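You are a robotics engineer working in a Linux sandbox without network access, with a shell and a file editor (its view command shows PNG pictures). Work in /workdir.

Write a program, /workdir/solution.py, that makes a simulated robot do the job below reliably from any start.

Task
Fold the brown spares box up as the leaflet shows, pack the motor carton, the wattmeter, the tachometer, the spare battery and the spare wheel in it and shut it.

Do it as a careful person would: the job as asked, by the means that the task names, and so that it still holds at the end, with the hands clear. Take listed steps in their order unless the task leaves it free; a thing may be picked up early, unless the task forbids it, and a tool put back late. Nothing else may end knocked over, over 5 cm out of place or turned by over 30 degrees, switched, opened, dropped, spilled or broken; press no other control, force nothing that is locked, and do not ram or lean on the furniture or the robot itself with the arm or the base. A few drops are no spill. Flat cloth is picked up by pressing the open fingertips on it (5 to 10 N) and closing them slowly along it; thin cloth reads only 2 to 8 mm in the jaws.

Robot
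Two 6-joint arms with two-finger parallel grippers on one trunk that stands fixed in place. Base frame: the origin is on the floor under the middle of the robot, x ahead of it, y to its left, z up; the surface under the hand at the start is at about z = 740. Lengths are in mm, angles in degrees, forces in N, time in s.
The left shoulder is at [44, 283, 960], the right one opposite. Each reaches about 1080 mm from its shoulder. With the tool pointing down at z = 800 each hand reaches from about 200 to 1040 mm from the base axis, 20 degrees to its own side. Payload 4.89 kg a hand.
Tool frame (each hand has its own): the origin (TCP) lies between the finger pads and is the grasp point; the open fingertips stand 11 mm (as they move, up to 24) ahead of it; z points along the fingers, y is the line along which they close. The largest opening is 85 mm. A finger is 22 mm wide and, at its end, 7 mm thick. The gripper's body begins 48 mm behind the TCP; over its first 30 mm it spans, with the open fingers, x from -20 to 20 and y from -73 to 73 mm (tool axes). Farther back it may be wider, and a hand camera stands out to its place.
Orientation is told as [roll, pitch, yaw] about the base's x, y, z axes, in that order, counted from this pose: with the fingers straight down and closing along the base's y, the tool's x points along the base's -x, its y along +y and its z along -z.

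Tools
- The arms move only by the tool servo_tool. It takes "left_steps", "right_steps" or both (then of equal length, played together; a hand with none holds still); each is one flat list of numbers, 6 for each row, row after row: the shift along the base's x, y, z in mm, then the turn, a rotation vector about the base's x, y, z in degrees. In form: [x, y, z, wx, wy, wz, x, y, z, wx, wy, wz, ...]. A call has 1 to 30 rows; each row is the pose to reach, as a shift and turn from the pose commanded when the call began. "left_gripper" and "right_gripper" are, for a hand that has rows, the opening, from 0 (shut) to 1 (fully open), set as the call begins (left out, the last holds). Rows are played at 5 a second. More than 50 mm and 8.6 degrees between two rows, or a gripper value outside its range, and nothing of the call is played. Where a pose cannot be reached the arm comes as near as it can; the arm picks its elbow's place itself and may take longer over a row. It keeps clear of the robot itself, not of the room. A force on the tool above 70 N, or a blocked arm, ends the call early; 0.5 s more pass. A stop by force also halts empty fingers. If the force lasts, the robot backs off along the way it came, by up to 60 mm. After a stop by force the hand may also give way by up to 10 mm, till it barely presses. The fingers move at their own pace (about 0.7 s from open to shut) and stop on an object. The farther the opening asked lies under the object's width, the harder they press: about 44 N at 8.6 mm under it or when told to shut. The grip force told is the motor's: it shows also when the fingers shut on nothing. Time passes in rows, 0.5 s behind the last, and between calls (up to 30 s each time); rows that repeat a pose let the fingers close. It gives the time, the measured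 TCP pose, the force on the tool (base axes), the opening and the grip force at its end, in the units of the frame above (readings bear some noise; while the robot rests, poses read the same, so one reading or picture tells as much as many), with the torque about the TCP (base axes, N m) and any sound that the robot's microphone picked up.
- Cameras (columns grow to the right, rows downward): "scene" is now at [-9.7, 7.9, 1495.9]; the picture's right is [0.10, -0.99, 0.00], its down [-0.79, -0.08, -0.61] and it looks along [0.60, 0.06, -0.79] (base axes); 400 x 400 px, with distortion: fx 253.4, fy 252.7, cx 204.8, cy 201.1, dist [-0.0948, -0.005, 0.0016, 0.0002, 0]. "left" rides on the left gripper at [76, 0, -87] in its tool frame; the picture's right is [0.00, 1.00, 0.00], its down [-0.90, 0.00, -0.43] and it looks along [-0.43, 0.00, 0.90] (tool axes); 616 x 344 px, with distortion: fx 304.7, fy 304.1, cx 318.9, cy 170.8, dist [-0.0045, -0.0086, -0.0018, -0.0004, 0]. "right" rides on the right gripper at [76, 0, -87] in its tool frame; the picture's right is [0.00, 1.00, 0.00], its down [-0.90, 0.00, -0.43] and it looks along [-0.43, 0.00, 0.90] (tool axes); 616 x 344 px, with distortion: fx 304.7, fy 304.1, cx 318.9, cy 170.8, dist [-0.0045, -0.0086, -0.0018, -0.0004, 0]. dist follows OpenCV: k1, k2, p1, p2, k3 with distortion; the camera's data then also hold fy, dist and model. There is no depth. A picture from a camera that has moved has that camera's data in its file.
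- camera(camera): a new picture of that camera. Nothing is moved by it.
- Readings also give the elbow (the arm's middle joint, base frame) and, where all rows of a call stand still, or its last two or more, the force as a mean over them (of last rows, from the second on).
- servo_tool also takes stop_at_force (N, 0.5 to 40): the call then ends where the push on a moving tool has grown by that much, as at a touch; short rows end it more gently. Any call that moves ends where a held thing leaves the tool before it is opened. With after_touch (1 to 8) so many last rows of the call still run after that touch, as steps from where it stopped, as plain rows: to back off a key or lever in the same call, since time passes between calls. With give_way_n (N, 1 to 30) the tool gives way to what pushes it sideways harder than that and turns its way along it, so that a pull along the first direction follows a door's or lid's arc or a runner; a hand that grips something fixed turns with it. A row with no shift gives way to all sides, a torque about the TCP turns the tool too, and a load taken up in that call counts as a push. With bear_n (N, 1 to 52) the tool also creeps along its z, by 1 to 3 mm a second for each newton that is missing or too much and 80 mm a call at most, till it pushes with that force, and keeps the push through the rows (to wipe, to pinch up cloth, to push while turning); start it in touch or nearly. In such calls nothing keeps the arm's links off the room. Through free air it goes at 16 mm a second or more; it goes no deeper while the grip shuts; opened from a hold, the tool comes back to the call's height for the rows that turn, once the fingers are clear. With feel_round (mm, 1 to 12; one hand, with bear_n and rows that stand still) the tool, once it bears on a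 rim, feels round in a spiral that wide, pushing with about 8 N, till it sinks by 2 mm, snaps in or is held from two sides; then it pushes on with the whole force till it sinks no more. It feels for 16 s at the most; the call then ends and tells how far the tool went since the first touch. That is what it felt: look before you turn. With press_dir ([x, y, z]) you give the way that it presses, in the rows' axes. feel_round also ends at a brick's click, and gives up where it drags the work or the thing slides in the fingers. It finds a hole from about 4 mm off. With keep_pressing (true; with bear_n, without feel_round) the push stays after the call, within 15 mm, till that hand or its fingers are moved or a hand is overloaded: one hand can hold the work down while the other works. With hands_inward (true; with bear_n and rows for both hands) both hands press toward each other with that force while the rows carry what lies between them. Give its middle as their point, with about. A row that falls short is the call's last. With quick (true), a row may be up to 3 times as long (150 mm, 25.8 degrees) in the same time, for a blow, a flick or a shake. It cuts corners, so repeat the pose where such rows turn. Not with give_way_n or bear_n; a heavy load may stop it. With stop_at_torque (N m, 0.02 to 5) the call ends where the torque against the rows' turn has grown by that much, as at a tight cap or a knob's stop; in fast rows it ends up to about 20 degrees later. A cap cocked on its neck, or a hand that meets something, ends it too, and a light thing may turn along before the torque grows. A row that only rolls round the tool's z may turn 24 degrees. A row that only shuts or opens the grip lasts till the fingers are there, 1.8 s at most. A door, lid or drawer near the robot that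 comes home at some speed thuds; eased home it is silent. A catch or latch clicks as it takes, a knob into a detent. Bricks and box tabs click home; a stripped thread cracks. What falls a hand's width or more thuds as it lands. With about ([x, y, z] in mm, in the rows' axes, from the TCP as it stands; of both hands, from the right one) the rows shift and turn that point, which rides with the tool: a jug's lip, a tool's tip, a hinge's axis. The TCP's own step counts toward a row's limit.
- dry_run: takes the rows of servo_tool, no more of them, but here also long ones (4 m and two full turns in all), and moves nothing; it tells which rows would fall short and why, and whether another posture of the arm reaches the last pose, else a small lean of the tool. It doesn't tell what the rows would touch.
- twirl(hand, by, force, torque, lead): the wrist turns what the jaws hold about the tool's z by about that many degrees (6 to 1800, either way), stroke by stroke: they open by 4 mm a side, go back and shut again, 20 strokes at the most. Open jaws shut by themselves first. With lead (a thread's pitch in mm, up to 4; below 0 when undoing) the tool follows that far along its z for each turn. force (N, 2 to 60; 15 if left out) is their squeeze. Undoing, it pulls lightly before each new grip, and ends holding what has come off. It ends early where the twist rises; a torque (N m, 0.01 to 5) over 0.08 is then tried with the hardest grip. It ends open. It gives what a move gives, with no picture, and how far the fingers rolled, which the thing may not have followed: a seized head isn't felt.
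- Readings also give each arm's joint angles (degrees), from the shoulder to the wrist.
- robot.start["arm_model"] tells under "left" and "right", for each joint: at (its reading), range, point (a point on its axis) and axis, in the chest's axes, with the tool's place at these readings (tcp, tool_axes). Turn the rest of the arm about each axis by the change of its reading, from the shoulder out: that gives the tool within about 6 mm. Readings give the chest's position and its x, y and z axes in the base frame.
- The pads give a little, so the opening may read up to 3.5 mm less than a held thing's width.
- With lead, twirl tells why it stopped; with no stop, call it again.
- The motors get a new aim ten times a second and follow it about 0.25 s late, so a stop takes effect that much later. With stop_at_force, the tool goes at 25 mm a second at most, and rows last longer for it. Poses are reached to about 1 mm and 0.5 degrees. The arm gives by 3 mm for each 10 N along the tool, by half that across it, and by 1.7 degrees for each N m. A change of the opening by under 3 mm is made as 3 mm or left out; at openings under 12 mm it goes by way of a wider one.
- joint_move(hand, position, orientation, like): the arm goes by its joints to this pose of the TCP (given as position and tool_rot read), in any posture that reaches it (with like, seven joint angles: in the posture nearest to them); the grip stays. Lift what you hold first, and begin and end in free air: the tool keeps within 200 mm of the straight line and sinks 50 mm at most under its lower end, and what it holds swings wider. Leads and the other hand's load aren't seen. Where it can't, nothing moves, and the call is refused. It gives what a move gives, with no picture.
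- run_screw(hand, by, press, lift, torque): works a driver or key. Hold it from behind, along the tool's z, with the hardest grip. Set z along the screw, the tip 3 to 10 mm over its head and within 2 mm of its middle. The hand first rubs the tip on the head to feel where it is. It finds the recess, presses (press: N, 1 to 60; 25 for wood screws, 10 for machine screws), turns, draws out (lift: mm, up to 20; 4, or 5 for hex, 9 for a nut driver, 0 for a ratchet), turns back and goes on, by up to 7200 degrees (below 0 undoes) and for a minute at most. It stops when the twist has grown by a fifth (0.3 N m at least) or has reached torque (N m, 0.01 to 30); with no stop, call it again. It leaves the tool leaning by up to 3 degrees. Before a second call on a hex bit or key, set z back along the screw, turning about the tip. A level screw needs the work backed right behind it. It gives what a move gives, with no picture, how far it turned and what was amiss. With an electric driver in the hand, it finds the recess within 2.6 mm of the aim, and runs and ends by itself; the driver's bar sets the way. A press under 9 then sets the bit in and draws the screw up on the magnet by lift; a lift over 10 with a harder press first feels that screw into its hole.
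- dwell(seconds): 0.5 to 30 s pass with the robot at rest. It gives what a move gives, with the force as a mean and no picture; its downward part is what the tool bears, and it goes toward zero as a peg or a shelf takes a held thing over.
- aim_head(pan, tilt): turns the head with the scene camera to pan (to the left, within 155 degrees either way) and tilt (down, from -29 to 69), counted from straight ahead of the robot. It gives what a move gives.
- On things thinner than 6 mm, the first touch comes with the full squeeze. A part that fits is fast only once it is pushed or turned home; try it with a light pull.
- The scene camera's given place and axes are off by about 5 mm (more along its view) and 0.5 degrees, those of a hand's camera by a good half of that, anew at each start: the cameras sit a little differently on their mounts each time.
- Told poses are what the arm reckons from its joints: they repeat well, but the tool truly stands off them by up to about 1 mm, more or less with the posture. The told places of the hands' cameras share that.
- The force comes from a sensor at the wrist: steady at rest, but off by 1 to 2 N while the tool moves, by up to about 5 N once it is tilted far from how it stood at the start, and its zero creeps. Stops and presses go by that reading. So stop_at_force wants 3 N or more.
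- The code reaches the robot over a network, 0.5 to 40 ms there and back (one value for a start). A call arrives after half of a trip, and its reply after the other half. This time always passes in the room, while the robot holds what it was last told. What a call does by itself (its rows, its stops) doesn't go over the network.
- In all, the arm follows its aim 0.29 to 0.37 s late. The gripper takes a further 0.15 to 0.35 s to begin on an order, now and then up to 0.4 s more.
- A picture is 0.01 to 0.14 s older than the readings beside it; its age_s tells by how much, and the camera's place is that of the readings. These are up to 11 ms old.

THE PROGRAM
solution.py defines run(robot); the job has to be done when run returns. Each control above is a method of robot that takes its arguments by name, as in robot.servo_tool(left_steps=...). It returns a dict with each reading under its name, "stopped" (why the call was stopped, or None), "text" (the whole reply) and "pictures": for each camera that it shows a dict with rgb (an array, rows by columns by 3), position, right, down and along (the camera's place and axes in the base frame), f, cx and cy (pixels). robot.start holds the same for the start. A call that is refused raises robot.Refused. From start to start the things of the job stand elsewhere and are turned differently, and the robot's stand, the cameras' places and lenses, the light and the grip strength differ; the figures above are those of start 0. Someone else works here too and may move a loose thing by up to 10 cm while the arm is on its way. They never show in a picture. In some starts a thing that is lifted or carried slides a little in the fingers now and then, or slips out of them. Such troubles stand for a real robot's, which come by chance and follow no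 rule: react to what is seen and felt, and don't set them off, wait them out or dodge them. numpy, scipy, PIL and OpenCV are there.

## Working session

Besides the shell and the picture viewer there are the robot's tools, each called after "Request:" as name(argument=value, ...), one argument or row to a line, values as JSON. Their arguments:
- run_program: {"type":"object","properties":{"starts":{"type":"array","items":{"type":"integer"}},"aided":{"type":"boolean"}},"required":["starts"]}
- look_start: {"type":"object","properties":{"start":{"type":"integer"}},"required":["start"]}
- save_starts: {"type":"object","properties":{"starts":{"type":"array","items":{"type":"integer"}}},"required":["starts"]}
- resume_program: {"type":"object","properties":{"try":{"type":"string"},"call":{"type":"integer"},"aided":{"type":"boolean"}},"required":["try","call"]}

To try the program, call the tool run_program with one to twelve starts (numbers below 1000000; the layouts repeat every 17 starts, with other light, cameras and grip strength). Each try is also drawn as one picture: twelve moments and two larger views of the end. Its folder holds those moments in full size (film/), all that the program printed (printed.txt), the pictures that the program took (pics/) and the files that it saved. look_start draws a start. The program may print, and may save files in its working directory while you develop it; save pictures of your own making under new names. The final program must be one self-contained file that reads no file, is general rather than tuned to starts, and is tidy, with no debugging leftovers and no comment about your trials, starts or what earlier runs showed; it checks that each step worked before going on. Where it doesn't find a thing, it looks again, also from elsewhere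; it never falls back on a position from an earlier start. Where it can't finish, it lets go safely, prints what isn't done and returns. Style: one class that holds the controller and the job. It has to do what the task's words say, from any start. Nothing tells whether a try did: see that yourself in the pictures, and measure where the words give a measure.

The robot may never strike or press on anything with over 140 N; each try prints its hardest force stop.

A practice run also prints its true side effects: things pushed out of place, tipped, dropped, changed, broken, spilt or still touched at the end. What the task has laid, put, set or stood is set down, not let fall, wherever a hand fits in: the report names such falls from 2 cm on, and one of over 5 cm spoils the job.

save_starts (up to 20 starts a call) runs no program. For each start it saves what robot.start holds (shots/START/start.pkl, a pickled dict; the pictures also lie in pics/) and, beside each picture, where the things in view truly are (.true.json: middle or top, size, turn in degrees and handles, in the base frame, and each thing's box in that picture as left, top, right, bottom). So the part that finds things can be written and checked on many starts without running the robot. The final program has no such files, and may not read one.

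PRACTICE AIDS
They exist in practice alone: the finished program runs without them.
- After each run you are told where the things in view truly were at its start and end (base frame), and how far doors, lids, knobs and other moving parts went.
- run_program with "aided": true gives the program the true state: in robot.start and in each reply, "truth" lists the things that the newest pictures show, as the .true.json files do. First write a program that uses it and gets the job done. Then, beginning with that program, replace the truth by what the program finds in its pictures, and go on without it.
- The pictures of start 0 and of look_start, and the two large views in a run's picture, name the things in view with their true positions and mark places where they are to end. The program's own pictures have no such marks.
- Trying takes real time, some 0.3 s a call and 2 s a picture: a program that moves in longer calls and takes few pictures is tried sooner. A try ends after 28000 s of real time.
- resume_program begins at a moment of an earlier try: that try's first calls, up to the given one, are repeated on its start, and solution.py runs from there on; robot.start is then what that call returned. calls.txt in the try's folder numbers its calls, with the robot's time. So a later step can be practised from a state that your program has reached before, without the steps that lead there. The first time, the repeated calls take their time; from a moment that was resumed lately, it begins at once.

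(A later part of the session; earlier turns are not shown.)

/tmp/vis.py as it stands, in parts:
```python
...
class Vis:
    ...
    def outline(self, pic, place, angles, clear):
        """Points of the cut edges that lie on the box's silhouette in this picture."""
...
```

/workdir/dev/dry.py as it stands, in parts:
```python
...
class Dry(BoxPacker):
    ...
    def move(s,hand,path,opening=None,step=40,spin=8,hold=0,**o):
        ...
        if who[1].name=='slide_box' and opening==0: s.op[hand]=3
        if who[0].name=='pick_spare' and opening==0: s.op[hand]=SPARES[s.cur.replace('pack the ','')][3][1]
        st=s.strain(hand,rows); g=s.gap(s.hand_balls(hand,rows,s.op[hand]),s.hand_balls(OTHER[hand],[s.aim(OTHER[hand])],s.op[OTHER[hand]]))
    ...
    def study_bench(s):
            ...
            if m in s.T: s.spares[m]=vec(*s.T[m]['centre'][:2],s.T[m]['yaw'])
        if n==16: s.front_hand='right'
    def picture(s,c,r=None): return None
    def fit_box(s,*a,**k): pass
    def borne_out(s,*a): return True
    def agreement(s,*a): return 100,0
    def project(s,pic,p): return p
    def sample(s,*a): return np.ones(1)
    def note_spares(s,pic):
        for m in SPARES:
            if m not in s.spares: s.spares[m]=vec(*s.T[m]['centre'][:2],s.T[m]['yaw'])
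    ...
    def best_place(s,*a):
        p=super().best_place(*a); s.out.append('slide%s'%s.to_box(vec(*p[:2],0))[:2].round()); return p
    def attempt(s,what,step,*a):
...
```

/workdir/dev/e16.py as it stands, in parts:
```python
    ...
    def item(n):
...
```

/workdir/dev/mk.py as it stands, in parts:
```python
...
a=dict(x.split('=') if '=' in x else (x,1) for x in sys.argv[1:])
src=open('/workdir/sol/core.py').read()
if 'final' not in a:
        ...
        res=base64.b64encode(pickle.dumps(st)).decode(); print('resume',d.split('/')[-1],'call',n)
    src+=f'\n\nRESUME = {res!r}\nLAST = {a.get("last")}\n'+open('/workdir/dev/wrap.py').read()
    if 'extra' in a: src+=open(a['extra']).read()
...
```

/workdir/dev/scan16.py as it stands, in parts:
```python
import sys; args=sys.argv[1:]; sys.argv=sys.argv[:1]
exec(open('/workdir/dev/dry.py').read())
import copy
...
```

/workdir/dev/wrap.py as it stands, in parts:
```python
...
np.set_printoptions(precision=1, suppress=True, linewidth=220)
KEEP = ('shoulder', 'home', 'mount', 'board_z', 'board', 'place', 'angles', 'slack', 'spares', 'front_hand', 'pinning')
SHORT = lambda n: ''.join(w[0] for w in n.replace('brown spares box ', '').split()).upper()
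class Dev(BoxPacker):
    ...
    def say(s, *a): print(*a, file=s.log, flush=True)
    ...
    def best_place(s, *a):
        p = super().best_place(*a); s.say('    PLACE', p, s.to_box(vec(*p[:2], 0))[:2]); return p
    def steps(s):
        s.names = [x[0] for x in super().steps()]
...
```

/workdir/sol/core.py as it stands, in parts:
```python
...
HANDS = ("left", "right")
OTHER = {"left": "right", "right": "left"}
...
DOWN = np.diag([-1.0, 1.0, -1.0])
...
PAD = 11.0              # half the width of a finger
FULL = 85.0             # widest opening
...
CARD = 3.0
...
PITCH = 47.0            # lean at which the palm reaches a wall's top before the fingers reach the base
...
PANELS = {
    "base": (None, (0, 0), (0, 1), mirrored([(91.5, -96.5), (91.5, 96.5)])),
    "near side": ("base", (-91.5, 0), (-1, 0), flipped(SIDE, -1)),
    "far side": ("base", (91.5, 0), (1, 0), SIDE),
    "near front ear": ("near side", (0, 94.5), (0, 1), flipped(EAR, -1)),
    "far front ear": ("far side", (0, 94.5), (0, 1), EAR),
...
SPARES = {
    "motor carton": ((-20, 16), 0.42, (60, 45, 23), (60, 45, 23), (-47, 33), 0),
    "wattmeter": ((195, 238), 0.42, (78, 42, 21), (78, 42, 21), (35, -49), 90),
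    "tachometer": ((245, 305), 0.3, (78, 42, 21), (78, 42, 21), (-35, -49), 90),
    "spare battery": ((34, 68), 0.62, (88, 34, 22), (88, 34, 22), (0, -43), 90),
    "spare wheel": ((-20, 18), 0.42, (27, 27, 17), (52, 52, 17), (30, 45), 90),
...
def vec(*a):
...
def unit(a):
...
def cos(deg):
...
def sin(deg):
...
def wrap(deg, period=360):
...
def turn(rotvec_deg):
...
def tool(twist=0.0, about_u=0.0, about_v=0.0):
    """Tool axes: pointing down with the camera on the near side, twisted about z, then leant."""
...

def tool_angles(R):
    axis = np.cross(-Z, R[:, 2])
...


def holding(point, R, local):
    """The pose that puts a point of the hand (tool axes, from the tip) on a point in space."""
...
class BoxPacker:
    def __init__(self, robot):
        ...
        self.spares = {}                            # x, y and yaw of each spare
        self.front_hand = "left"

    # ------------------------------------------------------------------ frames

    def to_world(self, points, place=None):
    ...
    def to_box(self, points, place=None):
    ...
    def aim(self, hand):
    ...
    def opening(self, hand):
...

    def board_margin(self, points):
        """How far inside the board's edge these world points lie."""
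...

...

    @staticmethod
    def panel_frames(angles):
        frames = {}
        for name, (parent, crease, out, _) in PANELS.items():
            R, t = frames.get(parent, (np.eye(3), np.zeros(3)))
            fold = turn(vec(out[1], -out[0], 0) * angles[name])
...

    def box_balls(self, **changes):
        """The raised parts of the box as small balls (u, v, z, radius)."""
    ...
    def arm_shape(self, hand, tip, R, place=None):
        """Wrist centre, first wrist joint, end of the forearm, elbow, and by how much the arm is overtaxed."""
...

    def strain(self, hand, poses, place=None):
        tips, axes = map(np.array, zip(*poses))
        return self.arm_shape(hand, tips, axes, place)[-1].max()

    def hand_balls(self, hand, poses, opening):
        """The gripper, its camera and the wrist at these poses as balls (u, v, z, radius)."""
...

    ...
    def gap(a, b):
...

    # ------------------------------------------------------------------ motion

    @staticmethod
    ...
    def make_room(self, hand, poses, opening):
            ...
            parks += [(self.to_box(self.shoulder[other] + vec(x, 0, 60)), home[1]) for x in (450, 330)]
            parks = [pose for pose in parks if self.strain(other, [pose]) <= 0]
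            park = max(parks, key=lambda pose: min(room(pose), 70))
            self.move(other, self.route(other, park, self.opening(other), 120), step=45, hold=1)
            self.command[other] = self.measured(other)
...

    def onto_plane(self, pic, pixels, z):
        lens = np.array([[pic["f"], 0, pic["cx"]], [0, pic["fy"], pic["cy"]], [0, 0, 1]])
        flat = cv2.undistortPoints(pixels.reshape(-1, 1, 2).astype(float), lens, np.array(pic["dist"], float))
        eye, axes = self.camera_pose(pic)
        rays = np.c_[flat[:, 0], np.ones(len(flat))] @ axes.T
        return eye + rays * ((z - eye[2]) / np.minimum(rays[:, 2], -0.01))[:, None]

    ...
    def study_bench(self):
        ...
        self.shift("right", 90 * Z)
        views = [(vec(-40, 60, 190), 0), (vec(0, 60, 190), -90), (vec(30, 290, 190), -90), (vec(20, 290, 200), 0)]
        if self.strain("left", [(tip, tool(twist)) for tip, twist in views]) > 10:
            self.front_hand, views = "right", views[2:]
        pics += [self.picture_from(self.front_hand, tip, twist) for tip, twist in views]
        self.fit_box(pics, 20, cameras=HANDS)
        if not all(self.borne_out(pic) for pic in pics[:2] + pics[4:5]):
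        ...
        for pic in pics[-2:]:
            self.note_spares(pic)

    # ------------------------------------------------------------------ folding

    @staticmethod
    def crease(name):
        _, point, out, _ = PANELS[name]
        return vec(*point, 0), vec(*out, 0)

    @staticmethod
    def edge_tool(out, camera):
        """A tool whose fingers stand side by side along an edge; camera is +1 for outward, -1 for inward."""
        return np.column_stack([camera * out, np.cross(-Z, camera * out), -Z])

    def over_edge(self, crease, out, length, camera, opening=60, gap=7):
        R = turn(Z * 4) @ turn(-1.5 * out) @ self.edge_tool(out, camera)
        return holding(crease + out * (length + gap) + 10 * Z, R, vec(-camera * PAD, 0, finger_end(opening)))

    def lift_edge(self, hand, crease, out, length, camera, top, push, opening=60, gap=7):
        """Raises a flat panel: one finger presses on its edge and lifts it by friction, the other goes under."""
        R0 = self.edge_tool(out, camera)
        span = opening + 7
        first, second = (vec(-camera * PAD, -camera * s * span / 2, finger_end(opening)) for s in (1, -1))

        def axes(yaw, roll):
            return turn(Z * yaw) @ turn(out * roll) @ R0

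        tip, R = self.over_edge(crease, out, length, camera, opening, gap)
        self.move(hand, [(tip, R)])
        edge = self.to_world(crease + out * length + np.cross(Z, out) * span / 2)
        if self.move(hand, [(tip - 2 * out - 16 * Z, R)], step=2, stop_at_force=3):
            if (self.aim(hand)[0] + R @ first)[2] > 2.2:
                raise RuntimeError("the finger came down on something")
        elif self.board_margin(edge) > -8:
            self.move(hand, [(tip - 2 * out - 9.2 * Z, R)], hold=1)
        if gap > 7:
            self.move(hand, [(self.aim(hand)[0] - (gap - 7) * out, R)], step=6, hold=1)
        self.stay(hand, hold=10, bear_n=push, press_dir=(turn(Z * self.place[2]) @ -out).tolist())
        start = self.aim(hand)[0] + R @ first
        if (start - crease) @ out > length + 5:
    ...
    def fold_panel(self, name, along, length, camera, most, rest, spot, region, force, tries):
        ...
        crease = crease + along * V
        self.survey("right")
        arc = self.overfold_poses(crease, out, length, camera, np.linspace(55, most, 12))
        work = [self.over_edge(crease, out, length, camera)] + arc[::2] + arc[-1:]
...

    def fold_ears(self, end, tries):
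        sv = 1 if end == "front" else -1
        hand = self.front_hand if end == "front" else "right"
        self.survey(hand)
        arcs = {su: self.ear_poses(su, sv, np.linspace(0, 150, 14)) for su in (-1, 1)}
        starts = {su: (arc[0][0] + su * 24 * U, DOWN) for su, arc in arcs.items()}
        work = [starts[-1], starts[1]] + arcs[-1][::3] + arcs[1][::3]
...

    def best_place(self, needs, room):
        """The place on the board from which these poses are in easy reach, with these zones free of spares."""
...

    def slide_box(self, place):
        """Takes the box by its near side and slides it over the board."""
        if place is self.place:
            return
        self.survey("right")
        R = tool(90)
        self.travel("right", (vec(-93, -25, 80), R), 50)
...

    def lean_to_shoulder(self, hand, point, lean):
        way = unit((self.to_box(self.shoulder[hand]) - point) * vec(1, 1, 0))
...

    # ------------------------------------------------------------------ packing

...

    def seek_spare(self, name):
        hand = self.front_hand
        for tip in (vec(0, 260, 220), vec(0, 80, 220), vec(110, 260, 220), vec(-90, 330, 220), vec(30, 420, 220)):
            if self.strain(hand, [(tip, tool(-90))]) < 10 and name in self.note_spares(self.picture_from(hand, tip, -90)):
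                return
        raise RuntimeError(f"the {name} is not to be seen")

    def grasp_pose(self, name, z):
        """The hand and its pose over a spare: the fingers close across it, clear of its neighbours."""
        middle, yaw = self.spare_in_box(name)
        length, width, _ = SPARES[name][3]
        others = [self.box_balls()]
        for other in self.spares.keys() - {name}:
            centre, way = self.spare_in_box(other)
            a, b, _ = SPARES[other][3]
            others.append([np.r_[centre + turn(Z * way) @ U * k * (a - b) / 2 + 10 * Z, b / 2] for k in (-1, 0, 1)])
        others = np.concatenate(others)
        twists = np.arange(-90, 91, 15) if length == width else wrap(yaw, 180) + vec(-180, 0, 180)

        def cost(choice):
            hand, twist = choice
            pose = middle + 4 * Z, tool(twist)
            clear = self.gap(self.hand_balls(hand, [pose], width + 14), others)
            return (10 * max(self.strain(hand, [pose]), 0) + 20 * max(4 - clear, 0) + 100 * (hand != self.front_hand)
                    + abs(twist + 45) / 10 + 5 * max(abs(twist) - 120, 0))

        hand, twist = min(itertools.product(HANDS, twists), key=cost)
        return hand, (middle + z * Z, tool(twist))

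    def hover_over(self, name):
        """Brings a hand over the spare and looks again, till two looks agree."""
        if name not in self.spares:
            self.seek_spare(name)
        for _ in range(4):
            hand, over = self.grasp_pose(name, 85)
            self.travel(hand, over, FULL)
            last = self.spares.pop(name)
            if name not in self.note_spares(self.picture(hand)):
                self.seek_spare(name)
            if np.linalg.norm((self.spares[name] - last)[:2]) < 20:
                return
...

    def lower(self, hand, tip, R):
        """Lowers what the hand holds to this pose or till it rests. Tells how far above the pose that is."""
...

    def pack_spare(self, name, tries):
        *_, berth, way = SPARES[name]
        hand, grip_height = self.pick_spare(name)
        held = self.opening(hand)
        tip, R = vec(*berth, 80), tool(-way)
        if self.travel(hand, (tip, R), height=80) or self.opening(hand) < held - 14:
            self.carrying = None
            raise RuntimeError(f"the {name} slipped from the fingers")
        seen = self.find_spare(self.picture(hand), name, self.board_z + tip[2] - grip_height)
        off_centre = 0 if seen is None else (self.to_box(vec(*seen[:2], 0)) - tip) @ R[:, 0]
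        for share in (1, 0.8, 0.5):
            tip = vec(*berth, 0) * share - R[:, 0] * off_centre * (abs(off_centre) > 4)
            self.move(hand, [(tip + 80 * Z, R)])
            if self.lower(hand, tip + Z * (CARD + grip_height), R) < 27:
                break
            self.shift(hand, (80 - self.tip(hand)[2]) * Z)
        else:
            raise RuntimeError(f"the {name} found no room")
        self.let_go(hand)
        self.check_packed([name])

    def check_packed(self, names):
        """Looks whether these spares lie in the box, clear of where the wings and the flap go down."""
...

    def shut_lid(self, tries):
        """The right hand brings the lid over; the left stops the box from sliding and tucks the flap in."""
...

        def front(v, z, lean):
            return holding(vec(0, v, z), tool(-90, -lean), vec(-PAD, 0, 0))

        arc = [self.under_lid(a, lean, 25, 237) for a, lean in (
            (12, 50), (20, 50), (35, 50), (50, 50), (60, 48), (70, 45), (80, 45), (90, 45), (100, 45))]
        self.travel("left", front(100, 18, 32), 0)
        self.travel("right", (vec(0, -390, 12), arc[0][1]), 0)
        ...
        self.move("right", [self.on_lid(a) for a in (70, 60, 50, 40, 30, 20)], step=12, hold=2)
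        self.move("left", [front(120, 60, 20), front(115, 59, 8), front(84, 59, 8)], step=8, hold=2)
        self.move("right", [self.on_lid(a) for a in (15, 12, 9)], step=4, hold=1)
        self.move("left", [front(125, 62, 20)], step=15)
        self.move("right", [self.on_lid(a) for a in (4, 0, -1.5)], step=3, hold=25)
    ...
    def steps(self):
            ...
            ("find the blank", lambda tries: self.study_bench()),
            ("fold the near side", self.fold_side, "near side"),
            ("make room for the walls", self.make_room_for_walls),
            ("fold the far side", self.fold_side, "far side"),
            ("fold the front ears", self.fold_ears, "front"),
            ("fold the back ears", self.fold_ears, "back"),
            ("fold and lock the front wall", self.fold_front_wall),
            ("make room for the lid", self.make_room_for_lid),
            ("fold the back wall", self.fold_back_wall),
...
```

```bash
cd /workdir && cp sol/core.py sol/core_045.py
python3 - <<'E'
s=open('sol/core.py').read()
def rep(a,b,n=1):
    global s
    assert s.count(a)>=1,a
    if n==1: assert s.count(a)==1,(s.count(a),a)
    s=s.replace(a,b)
def block(a,b,new):
    global s
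    i=s.index(a); j=s.index(b,i); s=s[:i]+new+s[j:]

rep('''        self.front_hand = "left"

''','''        self.lamp = vec(0, 0, 9999)                 # the bulb of a lamp that hangs over the bench
        self.scout = "left"                         # the hand that looks at the spares and into the tray

''')
rep('''def tool_angles(R):''','''def pitched(twist, pitch):
    """Tool axes leant about the line along which the fingers close, with the camera on top."""
    return tool(twist) @ turn(V * pitch)


def tool_angles(R):''')
rep('''    def strain(self, hand, poses, place=None):
        tips, axes = map(np.array, zip(*poses))
        return self.arm_shape(hand, tips, axes, place)[-1].max()
''','''    def strains(self, hand, poses, place=None):
        tips, axes = map(np.array, zip(*poses))
        return self.arm_shape(hand, tips, axes, place)[-1]

    def strain(self, hand, poses):
        return self.strains(hand, poses).max()
''')
rep('''    # ------------------------------------------------------------------ motion
''','''    def room_gap(self, balls):
        """Clearance from the lamp, from the leaflet behind the board and from the shelves beyond its ends."""
        middle, (half_width, half_length) = self.board
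        points = self.to_world(balls[:, :3])
        u, v, z = self.to_box(points, middle).T
        leaflet = np.maximum.reduce([half_width + 30 + 0.35 * z - u, abs(v) - 240, z - 260])
        shelves = np.maximum(half_length + 170 - abs(v), -360 - u)
        lamp = np.linalg.norm(points - self.lamp, axis=1) - 70
        return (np.minimum.reduce([leaflet, shelves, lamp]) - balls[:, 3]).min()

    def can_take(self, hand, pose):
        return self.strain(hand, [pose]) <= 5 and self.room_gap(self.hand_balls(hand, [pose], FULL)) > 10

    # ------------------------------------------------------------------ motion
''')
rep('''            parks = [pose for pose in parks if self.strain(other, [pose]) <= 0]
            park = max(parks, key=lambda pose: min(room(pose), 70))
''','''            park = max(parks, key=lambda pose: (not self.board or self.can_take(other, pose), min(room(pose), 70)))
''')
rep('''    def onto_plane(self, pic, pixels, z):
        lens = np.array([[pic["f"], 0, pic["cx"]], [0, pic["fy"], pic["cy"]], [0, 0, 1]])
        flat = cv2.undistortPoints(pixels.reshape(-1, 1, 2).astype(float), lens, np.array(pic["dist"], float))
        eye, axes = self.camera_pose(pic)
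        rays = np.c_[flat[:, 0], np.ones(len(flat))] @ axes.T
''','''    def rays(self, pic, pixels):
        lens = np.array([[pic["f"], 0, pic["cx"]], [0, pic["fy"], pic["cy"]], [0, 0, 1]])
        flat = cv2.undistortPoints(pixels.reshape(-1, 1, 2).astype(float), lens, np.array(pic["dist"], float))
        eye, axes = self.camera_pose(pic)
        return eye, np.c_[flat[:, 0], np.ones(len(flat))] @ axes.T

    def onto_plane(self, pic, pixels, z):
        eye, rays = self.rays(pic, pixels)
''')
rep('''        views = [(vec(-40, 60, 190), 0), (vec(0, 60, 190), -90), (vec(30, 290, 190), -90), (vec(20, 290, 200), 0)]
        if self.strain("left", [(tip, tool(twist)) for tip, twist in views]) > 10:
            self.front_hand, views = "right", views[2:]
        pics += [self.picture_from(self.front_hand, tip, twist) for tip, twist in views]
''','''        views = [(vec(-40, 60, 190), 0), (vec(0, 60, 190), -90), (vec(30, 290, 190), -90), (vec(20, 290, 200), 0)]
        if self.strain("left", [(tip, tool(twist)) for tip, twist in views]) > 10:
            self.scout, views = "right", views[2:]
        pics += [self.picture_from(self.scout, tip, twist) for tip, twist in views]
''')
rep('''            self.note_spares(pic)

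    # ------------------------------------------------------------------ folding
''','''            self.note_spares(pic)

    def bright_discs(self, pic):
        """Rays to the round patches of a picture that are as bright as a bulb."""
        light = pic["hsv"][..., 2] * (1 - pic["hsv"][..., 1])
        mask = cv2.morphologyEx((light > 0.9 * np.percentile(light, 99.9)).astype(np.uint8), cv2.MORPH_OPEN, np.ones((5, 5)))
        discs = []
        for contour in cv2.findContours(mask, cv2.RETR_EXTERNAL, cv2.CHAIN_APPROX_NONE)[0]:
            middle, radius = cv2.minEnclosingCircle(contour)
            if radius > 8 and cv2.contourArea(contour) > 0.7 * np.pi * radius ** 2:
                eye, rays = self.rays(pic, vec(*middle))
                discs.append((eye, unit(rays[0])))
        return discs

    def find_lamp(self, tries):
        """Looks from two places for a lamp that hangs over the spares' end of the bench."""
        middle, half = self.board
        corner = self.to_box(self.to_world(vec(*half, 0) + 70 * V, middle))
        sightings = []
        for tip in (vec(-40, 220, 200), vec(100, 210, 200)):
            way = unit((corner - tip) * vec(1, 1, 0))
            twist = np.degrees(np.arctan2(way[1], way[0]))
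            sightings.append(self.bright_discs(self.picture_from(self.scout, tip, twist, 50 * way[1], -50 * way[0])))
        self.travel(self.scout, (vec(0, 150, 200), DOWN))
        for (eye_a, ray_a), (eye_b, ray_b) in itertools.product(*sightings):
            a, b = np.linalg.lstsq(np.c_[ray_a, -ray_b], eye_b - eye_a, rcond=None)[0]
            bulb = eye_a + a * ray_a
            if np.linalg.norm(bulb - eye_b - b * ray_b) < 12 and 200 < a < 700 and bulb[2] > self.board_z + 100:
                self.lamp = bulb - 15 * ray_a

    def learn_left_camera(self, tries):
        """Learns how the left camera sits, if the blank was out of that hand's reach at first."""
        if not self.mount["left"].any():
            pics = [self.survey("right")] + [self.picture_from("left", tip, twist) for tip, twist in (
                (vec(-70, 40, 190), 0), (vec(-30, 100, 170), -90), (vec(-30, 190, 110), -90))]
            self.fit_box(pics, 2, cameras=["left"])

    # ------------------------------------------------------------------ folding
''')
block('    def fold_ears(self','    @staticmethod\n    def roll_poses','''    def fold_ear(self, name, tries):
        su, sv = (-1 if "near" in name else 1), (1 if "front" in name else -1)
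        arc = self.ear_poses(su, sv, np.linspace(0, 150, 14))
        work = [(arc[0][0] + su * 24 * U, DOWN)] + arc[::3]
        hand = min(HANDS[::sv], key=lambda h: max(self.strain(h, work), 0))
        self.survey(self.scout if hand == "left" else hand)
        spot = vec(0, -65 if hand == "left" else 30, CARD)
        self.hold_for(hand, work + [(tip + 65 * Z, R) for tip, R in work], 0, spot, ((-50, 60), (-70, 70)), 20)
        self.move(hand, arc, step=12, hold=15)
        self.move(hand, self.ear_poses(su, sv, np.linspace(150, 50, 6)[1:]), step=20)
        self.angles[name] = 83
        self.shift(hand, 75 * Z)
        self.unpin()
        self.check_folded(self.scout if hand == "left" else hand, {name: 83}, 90 * sv)

''')
rep('''self.strain(
            self.front_hand, [self.press_pose''','''self.strain(
            "left", [self.press_pose''')
rep('''        hand = self.front_hand
        crease, out = self.crease("front wall")
        self.survey(hand)
''','''        hand = "left"
        crease, out = self.crease("front wall")
        self.survey(self.scout)
''')
block('    def best_place(self','    def slide_box(self','''    def spare_outline(self, name):
        x, y, yaw = self.spares[name]
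        marks = np.array(list(itertools.product((-1, -0.5, 0, 0.5, 1), (-1, 0, 1), [0])))
        return vec(x, y, self.board_z) + (marks * SPARES[name][3] / 2) @ turn(Z * yaw).T

    def zone_gap(self, points, place, zones):
        """How far each world point lies outside these zones of the box, there and on its way there."""
        gaps = []
        for share, count in ((1, None), (0.75, 2), (0.5, 2), (0.25, 2)):
            u, v, _ = self.to_box(points, self.place + (place - self.place) * share).T
            gaps += [np.maximum.reduce([abs(u) - width, back - v, v - front]) for width, back, front in zones[:count]]
        return np.min(gaps, 0)

    def in_the_way(self, place, zones):
        return [name for name in self.spares
                if not self.is_inside(name) and self.zone_gap(self.spare_outline(name), place, zones).min() < 0]

    def best_place(self, needs, zones):
        """The place on the board from which each hand reaches its poses with ease and few spares are in the way."""
        middle, half = self.board
        base, lid = np.array([[(u, v, 0) for u in (-a, a) for v in ends] for a, ends in ((92, (-97, 97)), (110, (-350, -150)))])

        def bother(place):
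            strain = sum((np.maximum(self.strains(hand, poses, place) + 25, 0) ** 2).sum() for hand, poses in needs.items())
            overhang = [max(-self.board_margin(self.to_world(part, place)).min(), 0) for part in (base, lid)]
            way = (place - self.place) * vec(1, 1, 3)
            return strain + overhang[0] ** 2 / 3 + 10 * overhang[1] ** 2 + way @ way / 50

        places = [vec(*self.to_world(vec(a, b, 0), middle)[:2], middle[2] + yaw) for yaw in (0, 10, 20, 30)
                  for a in np.arange(66 - half[0], 31, 12) for b in np.arange(390 - half[1], half[1] - 110, 15)]
        best, least = self.place, bother(self.place) + 3000 * len(self.in_the_way(self.place, zones)) - 300
        for cost, place in sorted(((bother(place), place) for place in places), key=lambda item: item[0]):
            if cost < least:
                cost += 3000 * len(self.in_the_way(place, zones))
                if cost < least:
                    best, least = place, cost
        return best

    def make_way(self, needs, zones):
        """Moves the box to where the next steps can be done; the first two zones are its own outline."""
        place = self.best_place(needs, zones)
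        for name in self.in_the_way(place, zones):
            self.set_aside(name, place, zones)
        if self.in_the_way(place, zones):
            raise RuntimeError("a spare is still in the way")
        if place is not self.place:
            self.slide_box(place)

    def set_aside(self, name, place, zones):
        """Lays a spare on a free part of the board, well clear of the box's way to this place."""
        middle, half = self.board
        spots = self.to_world(np.array(list(itertools.product(
            np.arange(60 - half[0], half[0] - 50, 10), np.arange(48 - half[1], half[1] - 48, 10), [0]))), middle)
        others = np.concatenate([self.spare_outline(other) for other in self.spares if other != name] + [[self.lamp]])
        free = np.minimum.reduce([self.zone_gap(spots, place, zones), cdist(spots, others).min(1) - 25,
                                  self.zone_gap(spots, self.place, zones[:2])])
        hand, grip_height, pitch = self.pick_spare(name)
        R = pitched(middle[2] - self.place[2] - 90, pitch)
        tips = self.to_box(spots)
        strains = self.strains(hand, [(tip, R) for tip in tips])
        tip = tips[np.argmax(np.minimum(free, 55) - np.maximum(strains, 0) + np.linalg.norm(spots[:, :2] - place[:2], axis=1) / 50)]
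        self.carry(hand, name, (tip + 80 * Z, R))
        if self.lower(hand, tip + grip_height * Z, R) > 10:
            raise RuntimeError(f"the {name} found no room")
        self.let_go(hand)
        if name not in self.note_spares(self.picture(hand)):
            self.seek_spare(name)

''')
rep('''        if place is self.place:
            return
        self.survey("right")
''','''        self.survey("right")
''')
block('    def lean_to_shoulder(self','    # ------------------------------------------------------------------ packing','''    def pin_need(self, point, lean):
        way = unit((self.to_box(self.shoulder["left"]) - point) * vec(1, 1, 0))
        return point, tool(0, -way[1] * lean, way[0] * lean)

    def make_way_for_walls(self, tries):
        way = self.easier_way()
        needs = {"right": [(vec(165, -25, 5), DOWN), (vec(133, -135, 22), DOWN), (vec(-133, -135, 22), DOWN),
                           (vec(0, -397, 5), tool(-90))],
                 "left": [(vec(0, 230, 5), tool(-90)), self.press_pose(way, 0, 16), self.press_pose(way, PITCH, 30),
                          self.pin_need(vec(0, -25, 5), 20)]}
        self.make_way(needs, [(150, -380, 160), (96, 0, 216), (45, 0, 250), (165, 0, 160)])

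    def make_way_for_lid(self, tries):
        needs = {"right": [(vec(152, -268, 5), DOWN), (vec(-152, -268, 5), DOWN), (vec(0, -397, 5), tool(90)),
                           (vec(0, -397, 5), tool(-90))],
                 "left": [self.pin_need(vec(0, -235, 5), 15), self.tuck_pose(84, 59, 8)]}
        needs[self.scout].append((vec(35, -49, 5), tool(-90)))
        self.make_way(needs, [(100, -380, 106), (140, -330, -150), (170, -420, -150)])

''')
block('    def seek_spare(self','    def lower(self','''    def seek_spare(self, name):
        """Looks for a spare over the spares' end of the board, in the box, and then over all of the board."""
        middle, _ = self.board
        spots = [self.to_box(self.to_world(vec(u, v, 220), middle))
                 for u, v in ((0, 300), (110, 300), (-90, 370), (30, 450), (0, -330), (0, 120), (0, -100), (120, 120))]
        for tip in spots[:1] + [vec(0, 80, 220)] + spots[1:]:
            for hand in (self.scout, OTHER[self.scout]):
                if self.can_take(hand, (tip, tool(-90))):
                    if name in self.note_spares(self.picture_from(hand, tip, -90)):
                        return
                    break
        raise RuntimeError(f"the {name} is not to be seen")

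    def grasp_pose(self, name, z):
        """The hand, its pose and its pitch over a spare: the fingers close across it, clear of all else."""
        middle, yaw = self.spare_in_box(name)
        length, width, _ = SPARES[name][3]
        others = [self.box_balls()]
        for other in self.spares.keys() - {name}:
            centre, way = self.spare_in_box(other)
            a, b, _ = SPARES[other][3]
            others.append([np.r_[centre + turn(Z * way) @ U * k * (a - b) / 2 + 10 * Z, b / 2] for k in (-1, 0, 1)])
        others = np.concatenate(others)
        twists = np.arange(-90, 91, 15) if length == width else wrap(yaw + vec(45, 225)) - 45

        def pose(twist, pitch, height):
            return holding(middle + Z * (height + 9 + PAD * sin(pitch)), pitched(twist, pitch), -9 * Z / cos(pitch))

        def cost(choice):
            hand, twist, pitch = choice
            poses = [pose(twist, pitch, height) for height in (4, 45, 85)]
            balls = self.hand_balls(hand, poses, width + 14)
            return (10 * max(self.strain(hand, poses + [(vec(0, 0, 10), DOWN)]), 0) + 20 * max(4 - self.gap(balls, others), 0)
                    + 10 * max(25 - self.room_gap(balls), 0) + 100 * (hand != self.scout) + 2 * pitch + abs(twist + 45) / 10)

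        hand, twist, pitch = min(itertools.product(HANDS, twists, range(0, 41, 8)), key=cost)
        return hand, pose(twist, pitch, z), pitch

    def hover_over(self, name):
        """Brings a hand over the spare and looks again, till two looks agree."""
        if name not in self.spares:
            self.seek_spare(name)
        for _ in range(4):
            hand, over, _ = self.grasp_pose(name, 85)
            self.travel(hand, over, FULL)
            last = self.spares.pop(name)
            if name not in self.note_spares(self.picture(hand)):
                self.seek_spare(name)
            if np.linalg.norm((self.spares[name] - last)[:2]) < 20:
                return
        raise RuntimeError(f"the {name} does not keep its place")

    def pick_spare(self, name):
        """Returns the hand that holds the spare, how high its tip is over the spare's underside, and its pitch."""
        _, width, height = SPARES[name][3]
        self.hover_over(name)
        floor = self.floor_under(vec(*self.spares[name][:2], 0)) - self.board_z
        hand, (tip, R), pitch = self.grasp_pose(name, floor + 4)
        self.travel(hand, (vec(*tip[:2], 80), R), width + (10 if self.is_inside(name) else 20), height=80)
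        self.move(hand, [(tip + Z * (height + 6), R)], step=15)
        if self.move(hand, [(tip, R)], step=5, stop_at_force=7):
            if self.tip(hand)[2] - tip[2] > 5 + max(-floor, 0):
                raise RuntimeError(f"a finger came down on the {name}")
            self.shift(hand, 3 * Z)
        self.stay(hand, 0, hold=5)
        if min(abs(self.opening(hand) - side + 1) for side in (width, height)) > 4.5:
            self.stay(hand, max(width, self.opening(hand)) + 10)
            raise RuntimeError(f"the {name} was not gripped squarely")
        self.carrying = hand, self.aim(hand)
        del self.spares[name]
        return hand, self.tip(hand)[2] - floor, pitch

    def carry(self, hand, name, pose):
        held = self.opening(hand)
        if self.travel(hand, pose, height=80) or self.opening(hand) < held - 14:
            self.carrying = None
            raise RuntimeError(f"the {name} slipped from the fingers")

''')
block('    def pack_spare(self','    def check_packed(self','''    def pack_spare(self, name, tries):
        *_, berth, way = SPARES[name]
        berth = vec(*berth, 0)
        hand, grip_height, pitch = self.pick_spare(name)
        twist = 180 - way if pitch and berth @ tool(-way)[:, 0] < 0 else -way     # a pitched hand leans over the tray
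        R, along = pitched(twist, pitch), tool(twist)[:, 0]
        self.carry(hand, name, (berth + 80 * Z, R))
        seen = self.find_spare(self.picture(hand), name, self.board_z + 80 - grip_height)
        off_centre = 0 if seen is None else (self.to_box(vec(*seen[:2], 0)) - berth) @ along
        for share in (1, 0.8, 0.5):
            tip = berth * share - along * off_centre * (abs(off_centre) > 4)
            self.move(hand, [(tip + 80 * Z, R)])
            if self.lower(hand, tip + Z * (CARD + grip_height), R) < 27:
                break
            self.shift(hand, (80 - self.tip(hand)[2]) * Z)
        else:
            raise RuntimeError(f"the {name} found no room")
        self.let_go(hand)
        self.check_packed([name])

''')
rep('''        def front(v, z, lean):
            return holding(vec(0, v, z), tool(-90, -lean), vec(-PAD, 0, 0))

''','')
rep('''    def shut_lid(self, tries):''','''    @staticmethod
    def tuck_pose(v, z, lean):
        return holding(vec(0, v, z), tool(-90, -lean), vec(-PAD, 0, 0))

    def shut_lid(self, tries):''')
rep('''self.travel("left", front(100, 18, 32), 0)''','''self.travel("left", self.tuck_pose(100, 18, 32), 0)''')
rep('''[front(120, 60, 20), front(115, 59, 8), front(84, 59, 8)]''','''[self.tuck_pose(*p) for p in ((120, 60, 20), (115, 59, 8), (84, 59, 8))]''')
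rep('''[front(125, 62, 20)]''','''[self.tuck_pose(125, 62, 20)]''')
s=s.replace('self.front_hand','self.scout')
rep('''            ("fold the near side", self''','''            ("look for the lamp", self.find_lamp),
            ("fold the near side", self''')
rep('''            ("make room for the walls", self.make_room_for_walls),
''','''            ("make way for the walls", self.make_way_for_walls),
            ("learn the left camera", self.learn_left_camera),
''')
rep('''            ("fold the front ears", self.fold_ears, "front"),
            ("fold the back ears", self.fold_ears, "back"),
''','''            *[(f"fold the {name}", self.fold_ear, name) for name in PANELS if name.endswith("ear")],
''')
rep('"make room for the lid", self.make_room_for_lid','"make way for the lid", self.make_way_for_lid')
open('sol/core.py','w').write(s)

w=open('dev/wrap.py').read()
w=w.replace("'front_hand'","'scout', 'lamp'")
w=w.replace("s.say('    PLACE', p, s.to_box(vec(*p[:2], 0))[:2])","s.say('    PLACE', p, 'by', s.to_box(vec(*p[:2], 0))[:2], 'on board', s.to_box(vec(*p[:2], 0), s.board[0])[:2], round(p[2] - s.board[0][2]), s.in_the_way(p, a[1]))")
w=w.replace("    def steps(s):","""    def find_lamp(s, t):
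        super().find_lamp(t); s.say('    LAMP', s.to_box(s.lamp, s.board[0]))
    def grasp_pose(s, name, z):
        r = super().grasp_pose(name, z); s.say('    GRASP', r[0], r[1][0], tool_angles(r[1][1]), 'room %.0f' % s.room_gap(s.hand_balls(r[0], [r[1]], 60))); return r
    def steps(s):""")
open('dev/wrap.py','w').write(w)

d=open('dev/dry.py').read()
d=d.replace("s.front_hand='right'","s.scout='right'\n        else: s.mount['left']+=0.01")
d=d.replace("    def picture(s,c,r=None): return None","""    def picture(s,c,r=None): return None
    def bright_discs(s,p): s.lamp=s.to_world(vec(145,505,247),s.board[0]); return []
    def pick_spare(s,name):
        s.item=name; r=super().pick_spare(name); s.out.append('%s %s%s'%(name.split()[-1][:4],r[0][0],tool_angles(s.aim(r[0])[1]).round().astype(int))); s.held=r[0]; return r
    def let_go(s,h):
        s.spares[s.item]=vec(*s.to_world(s.aim(h)[0])[:2],tool_angles(s.aim(h)[1])[0]+s.place[2]); s.T[s.item]=dict(centre=s.spares[s.item],yaw=s.spares[s.item][2])
        if 'way' in s.cur: s.out.append('aside%s'%s.to_box(s.to_world(s.aim(h)[0]),s.board[0])[:2].round())
        super().let_go(h)""")
d=d.replace("SPARES[s.cur.replace('pack the ','')][3][1]","SPARES[s.item][3][1]")
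d=d.replace("        if g<5:","        rg=s.room_gap(s.hand_balls(hand,rows,s.op[hand]))\n        if rg<8: s.out.append('%s:%s ROOM %.0f'%(s.cur,hand[0],rg))\n        if g<5:")
d=d.replace("s.out.append('slide%s'%s.to_box(vec(*p[:2],0))[:2].round())","s.out.append('to%s%+.0f'%(s.to_box(vec(*p[:2],0),s.board[0])[:2].round(),p[2]-s.board[0][2]) if p is not s.place else 'stay')")
open('dev/dry.py','w').write(d)
E
cd dev; python3 dry.py 16 14 13 0 2>&1 | grep -v "^The box"
```

```text
Traceback (most recent call last):
  File "/workdir/dev/dry.py", line 73, in <module>
    t=time.time(); b=Dry(n); b.pins=[]; b.run(); print(n,'time %.0f cpu %.0f'%(b.rows/5,time.time()-t),*dict.fromkeys(b.out),sep=' | '); print('    ',*b.pins)
                                        ~~~~~^^
  File "/workdir/sol/core.py", line 1402, in run
    self.attempt(*steps[0])
    ~~~~~~~~~~~~^^^^^^^^^^^
  File "/workdir/dev/dry.py", line 64, in attempt
    try: step(*a,0)
         ~~~~^^^^^^
  File "/workdir/sol/core.py", line 1278, in pack_spare
    self.check_packed([name])
    ~~~~~~~~~~~~~~~~~^^^^^^^^
  File "/workdir/dev/dry.py", line 54, in check_packed
    s.survey(s.front_hand,TRAY_VIEWS)
             ^^^^^^^^^^^^
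AttributeError: 'Dry' object has no attribute 'front_hand'
```

```bash
cd /workdir/dev; sed -i 's/front_hand/scout/' dry.py scan16.py; python3 dry.py $(seq 0 16) 2>&1 | grep -v "^The box\|^     l" | sed 's/  */ /g' | cut -c1-900
```

```text
0 | time 711 cpu 2 | stay | way1 | to[-31. 31.]+0 | fold the back wall:r ROOM -27 | fold the back wall:r ROOM -13 | fold the back wall:r ROOM -6 | fold the back wall:r ROOM -83 | lay the lid back:r ROOM -83 | stand the lid up:r ROOM -45 | cart l[-90 40 0] | watt l[-90 8 0] | tach l[-90 16 0] | pack the spare battery:r strain 55 | pack the spare battery:r ROOM -45 | batt r[-184 -1 -16] | pack the spare battery:r strain 51 | whee l[-45 0 0] | shut the lid:r ROOM -47 | shut the lid:r ROOM -36
1 | time 689 cpu 2 | look for the lamp:l ROOM -44 | stay | way1 | fold the back wall:r ROOM -23 | fold the back wall:r ROOM -9 | fold the back wall:r ROOM -2 | fold the back wall:r ROOM -79 | lay the lid back:r ROOM -79 | stand the lid up:r ROOM -41 | cart l[-90 40 0] | watt l[-90 8 0] | tach l[-90 8 0] | pack the spare battery:r strain 5 | pack the spare battery:r ROOM -41 | batt r[3 0 0] | whee l[-45 0 0] | shut the lid:r ROOM -43 | shut the lid:r ROOM -32
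2 | time 698 cpu 2 | look for the lamp:l ROOM -25 | to[-31. 16.]+10 | way-1 | to[-55. 31.]+0 | fold the back wall:r ROOM -44 | fold the back wall:r ROOM -30 | fold the back wall:r ROOM -23 | fold the back wall:r ROOM -100 | lay the lid back:r ROOM -100 | stand the lid up:r ROOM -7 | stand the lid up:r ROOM 6 | stand the lid up:r ROOM -62 | cart l[-90 40 0] | watt l[-90 0 0] | tach l[-90 0 0] | pack the spare battery:l ROOM 5 | pack the spare battery:l ROOM -14 | pack the spare battery:l ROOM -18 | batt l[118 -14 -8] | pack the spare battery:l ROOM -11 | whee l[-45 0 0] | shut the lid:r ROOM -64 | shut the lid:r ROOM -52 | shut the lid:r ROOM 1
3 | time 704 cpu 2 | look for the lamp:l ROOM -85 | stay | way-1 | to[-19. 91.]+0 | make way for the lid:l ROOM 6 | fold the back wall:l ROOM 6 | fold the back wall:r ROOM -36 | lay the lid back:r ROOM -36 | fold the near wing:l ROOM 6 | fold the far wing:l ROOM 6 | fold the flap:l ROOM 6 | stand the lid up:l ROOM 6 | stand the lid up:r ROOM 2 | cart l[-90 40 0] | watt l[-90 16 0] | tach l[-90 16 0] | batt l[-125 26 -18] | whee l[-45 0 0] | shut the lid:r ROOM -1
4 | time 694 cpu 2 | to[-7. 16.]+10 | way1 | to[-19. 16.]+0 | fold the back wall:r ROOM -59 | fold the back wall:r ROOM -45 | fold the back wall:r ROOM -38 | fold the back wall:r ROOM -114 | lay the lid back:r ROOM -114 | stand the lid up:r ROOM -21 | stand the lid up:r ROOM -9 | stand the lid up:r ROOM -3 | stand the lid up:r ROOM -76 | cart l[-90 40 0] | watt l[-90 0 0] | tach l[-90 0 0] | pack the spare battery:l ROOM 5 | pack the spare battery:l ROOM -8 | batt l[-100 8 -1] | pack the spare battery:l ROOM -3 | whee l[-45 0 0] | shut the lid:r ROOM -79 | shut the lid:r ROOM -67 | shut the lid:r ROOM -14
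5 | time 681 cpu 2 | to[-7. 16.]+0 | way1 | stay | fold the back wall:r ROOM -75 | fold the back wall:r ROOM -61 | fold the back wall:r ROOM -55 | fold the back wall:r ROOM -129 | lay the lid back:r ROOM -129 | stand the lid up:r ROOM -39 | stand the lid up:r ROOM -26 | stand the lid up:r ROOM -21 | stand the lid up:r ROOM -92 | cart l[-90 40 0] | watt l[-90 0 0] | tach l[-90 0 0] | pack the spare battery:l strain 57 | batt l[-212 -8 -14] | pack the spare battery:l strain 55 | whee l[-45 0 0] | shut the lid:r ROOM -95 | shut the lid:r ROOM -83 | shut the lid:r ROOM -31
6 | time 672 cpu 2 | look for the lamp:l ROOM -12 | to[-43. 16.]+0 | way1 | stay | fold the back wall:r ROOM -72 | fold the back wall:r ROOM -58 | fold the back wall:r ROOM -51 | fold the back wall:r ROOM -126 | lay the lid back:r ROOM -126 | stand the lid up:r ROOM -35 | stand the lid up:r ROOM -22 | stand the lid up:r ROOM -16 | stand the lid up:r ROOM -89 | cart l[-90 40 0] | watt l[-90 0 0] | tach l[-90 0 0] | batt l[-104 0 0] | whee l[-45 0 0] | shut the lid:r ROOM -91 | shut the lid:r ROOM -80 | shut the lid:r ROOM -27
7 | time 708 cpu 2 | look for the lamp:l ROOM -58 | look for the lamp:l strain 20 | to[-7. 16.]+10 | way-1 | to[-55. 91.]+0 | fold the back wall:r ROOM -40 | lay the lid back:r ROOM -40 | stand the lid up:r ROOM -3 | cart l[-90 40 0] | watt l[-90 8 0] | tach l[-90 16 0] | batt l[0 0 0] | whee l[-45 0 0] | shut the lid:r ROOM -5 | shut the lid:r ROOM 7
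8 | time 675 cpu 2 | look for the lamp:l ROOM -38 | stay | way1 | fold the back wall:r ROOM -26 | fold the back wall:r ROOM -12 | fold the back wall:r ROOM -5 | fold the back wall:r ROOM -81 | lay the lid back:r ROOM -81 | stand the lid up:r ROOM -43 | cart l[-90 40 0] | watt l[-90 0 0] | tach l[-90 0 0] | pack the spare battery:r strain 25 | pack the spare battery:r ROOM -43 | batt r[-19 0 0] | whee l[-45 0 0] | shut the lid:r ROOM -46 | shut the lid:r ROOM -34
9 | time 706 cpu 2 | look for the lamp:l ROOM -13 | to[-7. 16.]+10 | way-1 | to[-43. 46.]+0 | fold the back wall:r ROOM -22 | fold the back wall:r ROOM -8 | fold the back wall:r ROOM -1 | fold the back wall:r ROOM -77 | lay the lid back:r ROOM -77 | stand the lid up:r ROOM -39 | cart l[-90 40 0] | watt l[-90 0 0] | tach l[-90 8 0] | pack the spare battery:l ROOM 6 | batt l[-87 16 1] | whee l[-45 0 0] | shut the lid:r ROOM -42 | shut the lid:r ROOM -30
10 | time 686 cpu 2 | look for the lamp:l ROOM -32 | to[ 5. 31.]+0 | way1 | stay | fold the back wall:r ROOM -33 | fold the back wall:r ROOM -19 | fold the back wall:r ROOM -12 | fold the back wall:r ROOM -89 | lay the lid back:r ROOM -89 | stand the lid up:r ROOM 5 | stand the lid up:r ROOM -51 | cart l[-90 40 0] | watt l[-90 8 0] | tach l[-90 16 0] | batt l[0 0 0] | whee l[-45 0 0] | shut the lid:r ROOM -53 | shut the lid:r ROOM -41
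11 | time 677 cpu 2 | look for the lamp:l ROOM -16 | to[-55. 16.]+10 | way1 | stay | fold the back wall:r ROOM -68 | fold the back wall:r ROOM -53 | fold the back wall:r ROOM -46 | fold the back wall:r ROOM -124 | lay the lid back:r ROOM -124 | stand the lid up:r ROOM -29 | stand the lid up:r ROOM -16 | stand the lid up:r ROOM -10 | stand the lid up:r ROOM -85 | cart l[-100 39 -7] | watt l[-100 0 0] | tach l[-100 0 0] | batt l[-4 0 0] | whee l[-45 0 0] | shut the lid:r ROOM -88 | shut the lid:r ROOM -76 | shut the lid:r ROOM -21
12 | time 731 cpu 2 | look for the lamp:l ROOM -56 | to[-7. 16.]+10 | way-1 | to[-31. 61.]+0 | fold the back wall:r ROOM -7 | fold the back wall:r ROOM 7 | fold the back wall:r ROOM -63 | lay the lid back:r ROOM -63 | stand the lid up:r ROOM -25 | cart l[-90 40 0] | watt l[-90 8 0] | tach l[-90 16 0] | pack the spare battery:r strain 57 | pack the spare battery:r ROOM -25 | pack the spare battery:r gap -43 | pack the spare battery:l gap -24 | pack the spare battery:r gap -26 | pack the spare battery:r gap -28 | pack the spare battery:r gap -27 | pack the spare battery:r gap -24 | batt r[-177 1 -16] | pack the spare battery:r strain 55 | whee l[-45 0 0] | shut the lid:r ROOM -28 | shut the lid:r ROOM -16
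13 | time 700 cpu 2 | to[-67. -29.]+10 | way-1 | to[-55. 46.]+0 | fold the back wall:r ROOM -40 | fold the back wall:r ROOM -26 | fold the back wall:r ROOM -19 | fold the back wall:r ROOM -96 | lay the lid back:r ROOM -96 | stand the lid up:r ROOM -3 | stand the lid up:r ROOM -58 | cart l[-90 40 0] | pack the motor carton:l strain 8 | pack the motor carton:l strain 6 | pack the motor carton:l strain 9 | watt l[-90 0 0] | tach l[-90 0 0] | pack the spare battery:l strain 25 | pack the spare battery:l strain 21 | pack the spare battery:l strain 16 | pack the spare battery:l strain 14 | batt l[-77 16 4] | pack the spare battery:l strain 23 | whee l[-45 0 0] | shut the lid:r ROOM -60 | shut the lid:r ROOM -48 | shut the lid:r ROOM 5
14 | time 667 cpu 2 | look for the lamp:l ROOM -15 | stay | way1 | fold the back wall:r ROOM -26 | fold the back wall:r ROOM -12 | fold the back wall:r ROOM -5 | fold the back wall:r ROOM -81 | lay the lid back:r ROOM -81 | stand the lid up:r ROOM -44 | cart l[-90 40 0] | watt l[-90 0 0] | tach l[-90 0 0] | pack the spare battery:l ROOM 5 | pack the spare battery:l ROOM 8 | pack the spare battery:l ROOM 2 | batt l[-89 16 0] | pack the spare battery:l ROOM 6 | whee l[-45 0 0] | shut the lid:r ROOM -46 | shut the lid:r ROOM -34
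15 | time 734 cpu 2 | look for the lamp:l ROOM -34 | to[-7. 16.]+10 | way-1 | to[-43. 61.]+0 | fold the back wall:r ROOM -7 | fold the back wall:r ROOM 8 | fold the back wall:r ROOM -62 | lay the lid back:r ROOM -62 | stand the lid up:r ROOM -24 | cart l[-90 40 0] | watt l[-90 8 0] | tach l[-90 16 0] | pack the spare battery:r strain 53 | pack the spare battery:r ROOM -24 | pack the spare battery:r gap -66 | pack the spare battery:l gap -41 | pack the spare battery:r gap -41 | pack the spare battery:r gap -33 | pack the spare battery:r gap -28 | pack the spare battery:r gap -26 | batt r[-204 -16 -37] | pack the spare battery:l gap -26 | pack the spare battery:r strain 58 | pack the spare battery:r gap -57 | whee l[-45 0 0] | shut the lid:r ROOM -27 | shut the lid:r ROOM -15
16 | time 834 cpu 4 | fold the near side:l strain 7 | fold the near side:l strain 8 | to[-103. 121.]+30 | make way for the walls:l strain 9 | whee r[-45 0 0] | aside[ 111. -401.] | learn the left camera:l strain 5 | fold the near back ear:l gap -21 | fold and lock the front wall:l strain 14 | fold and lock the front wall:l strain 12 | fold and lock the front wall:l strain 10 | fold and lock the front wall:l strain 9 | fold and lock the front wall:l strain 6 | way-1 | fold and lock the front wall:l strain 13 | to[-91. 331.]+10 | make way for the lid:l strain 20 | watt r[-120 0 0] | aside[ 1. -401.] | tach r[-120 0 0] | aside[-109. -401.] | fold the near wing:l ROOM -31 | stand the lid up:l ROOM -54 | pack the motor carton:r ROOM 1 | pack the motor carton:r ROOM 6 | cart r[-100 24 -4] | pack the motor carton:l ROOM -54 | pack the motor carton:r ROOM 2 | watt r[-100 0 0] | tach r[-100 0 0] 
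```

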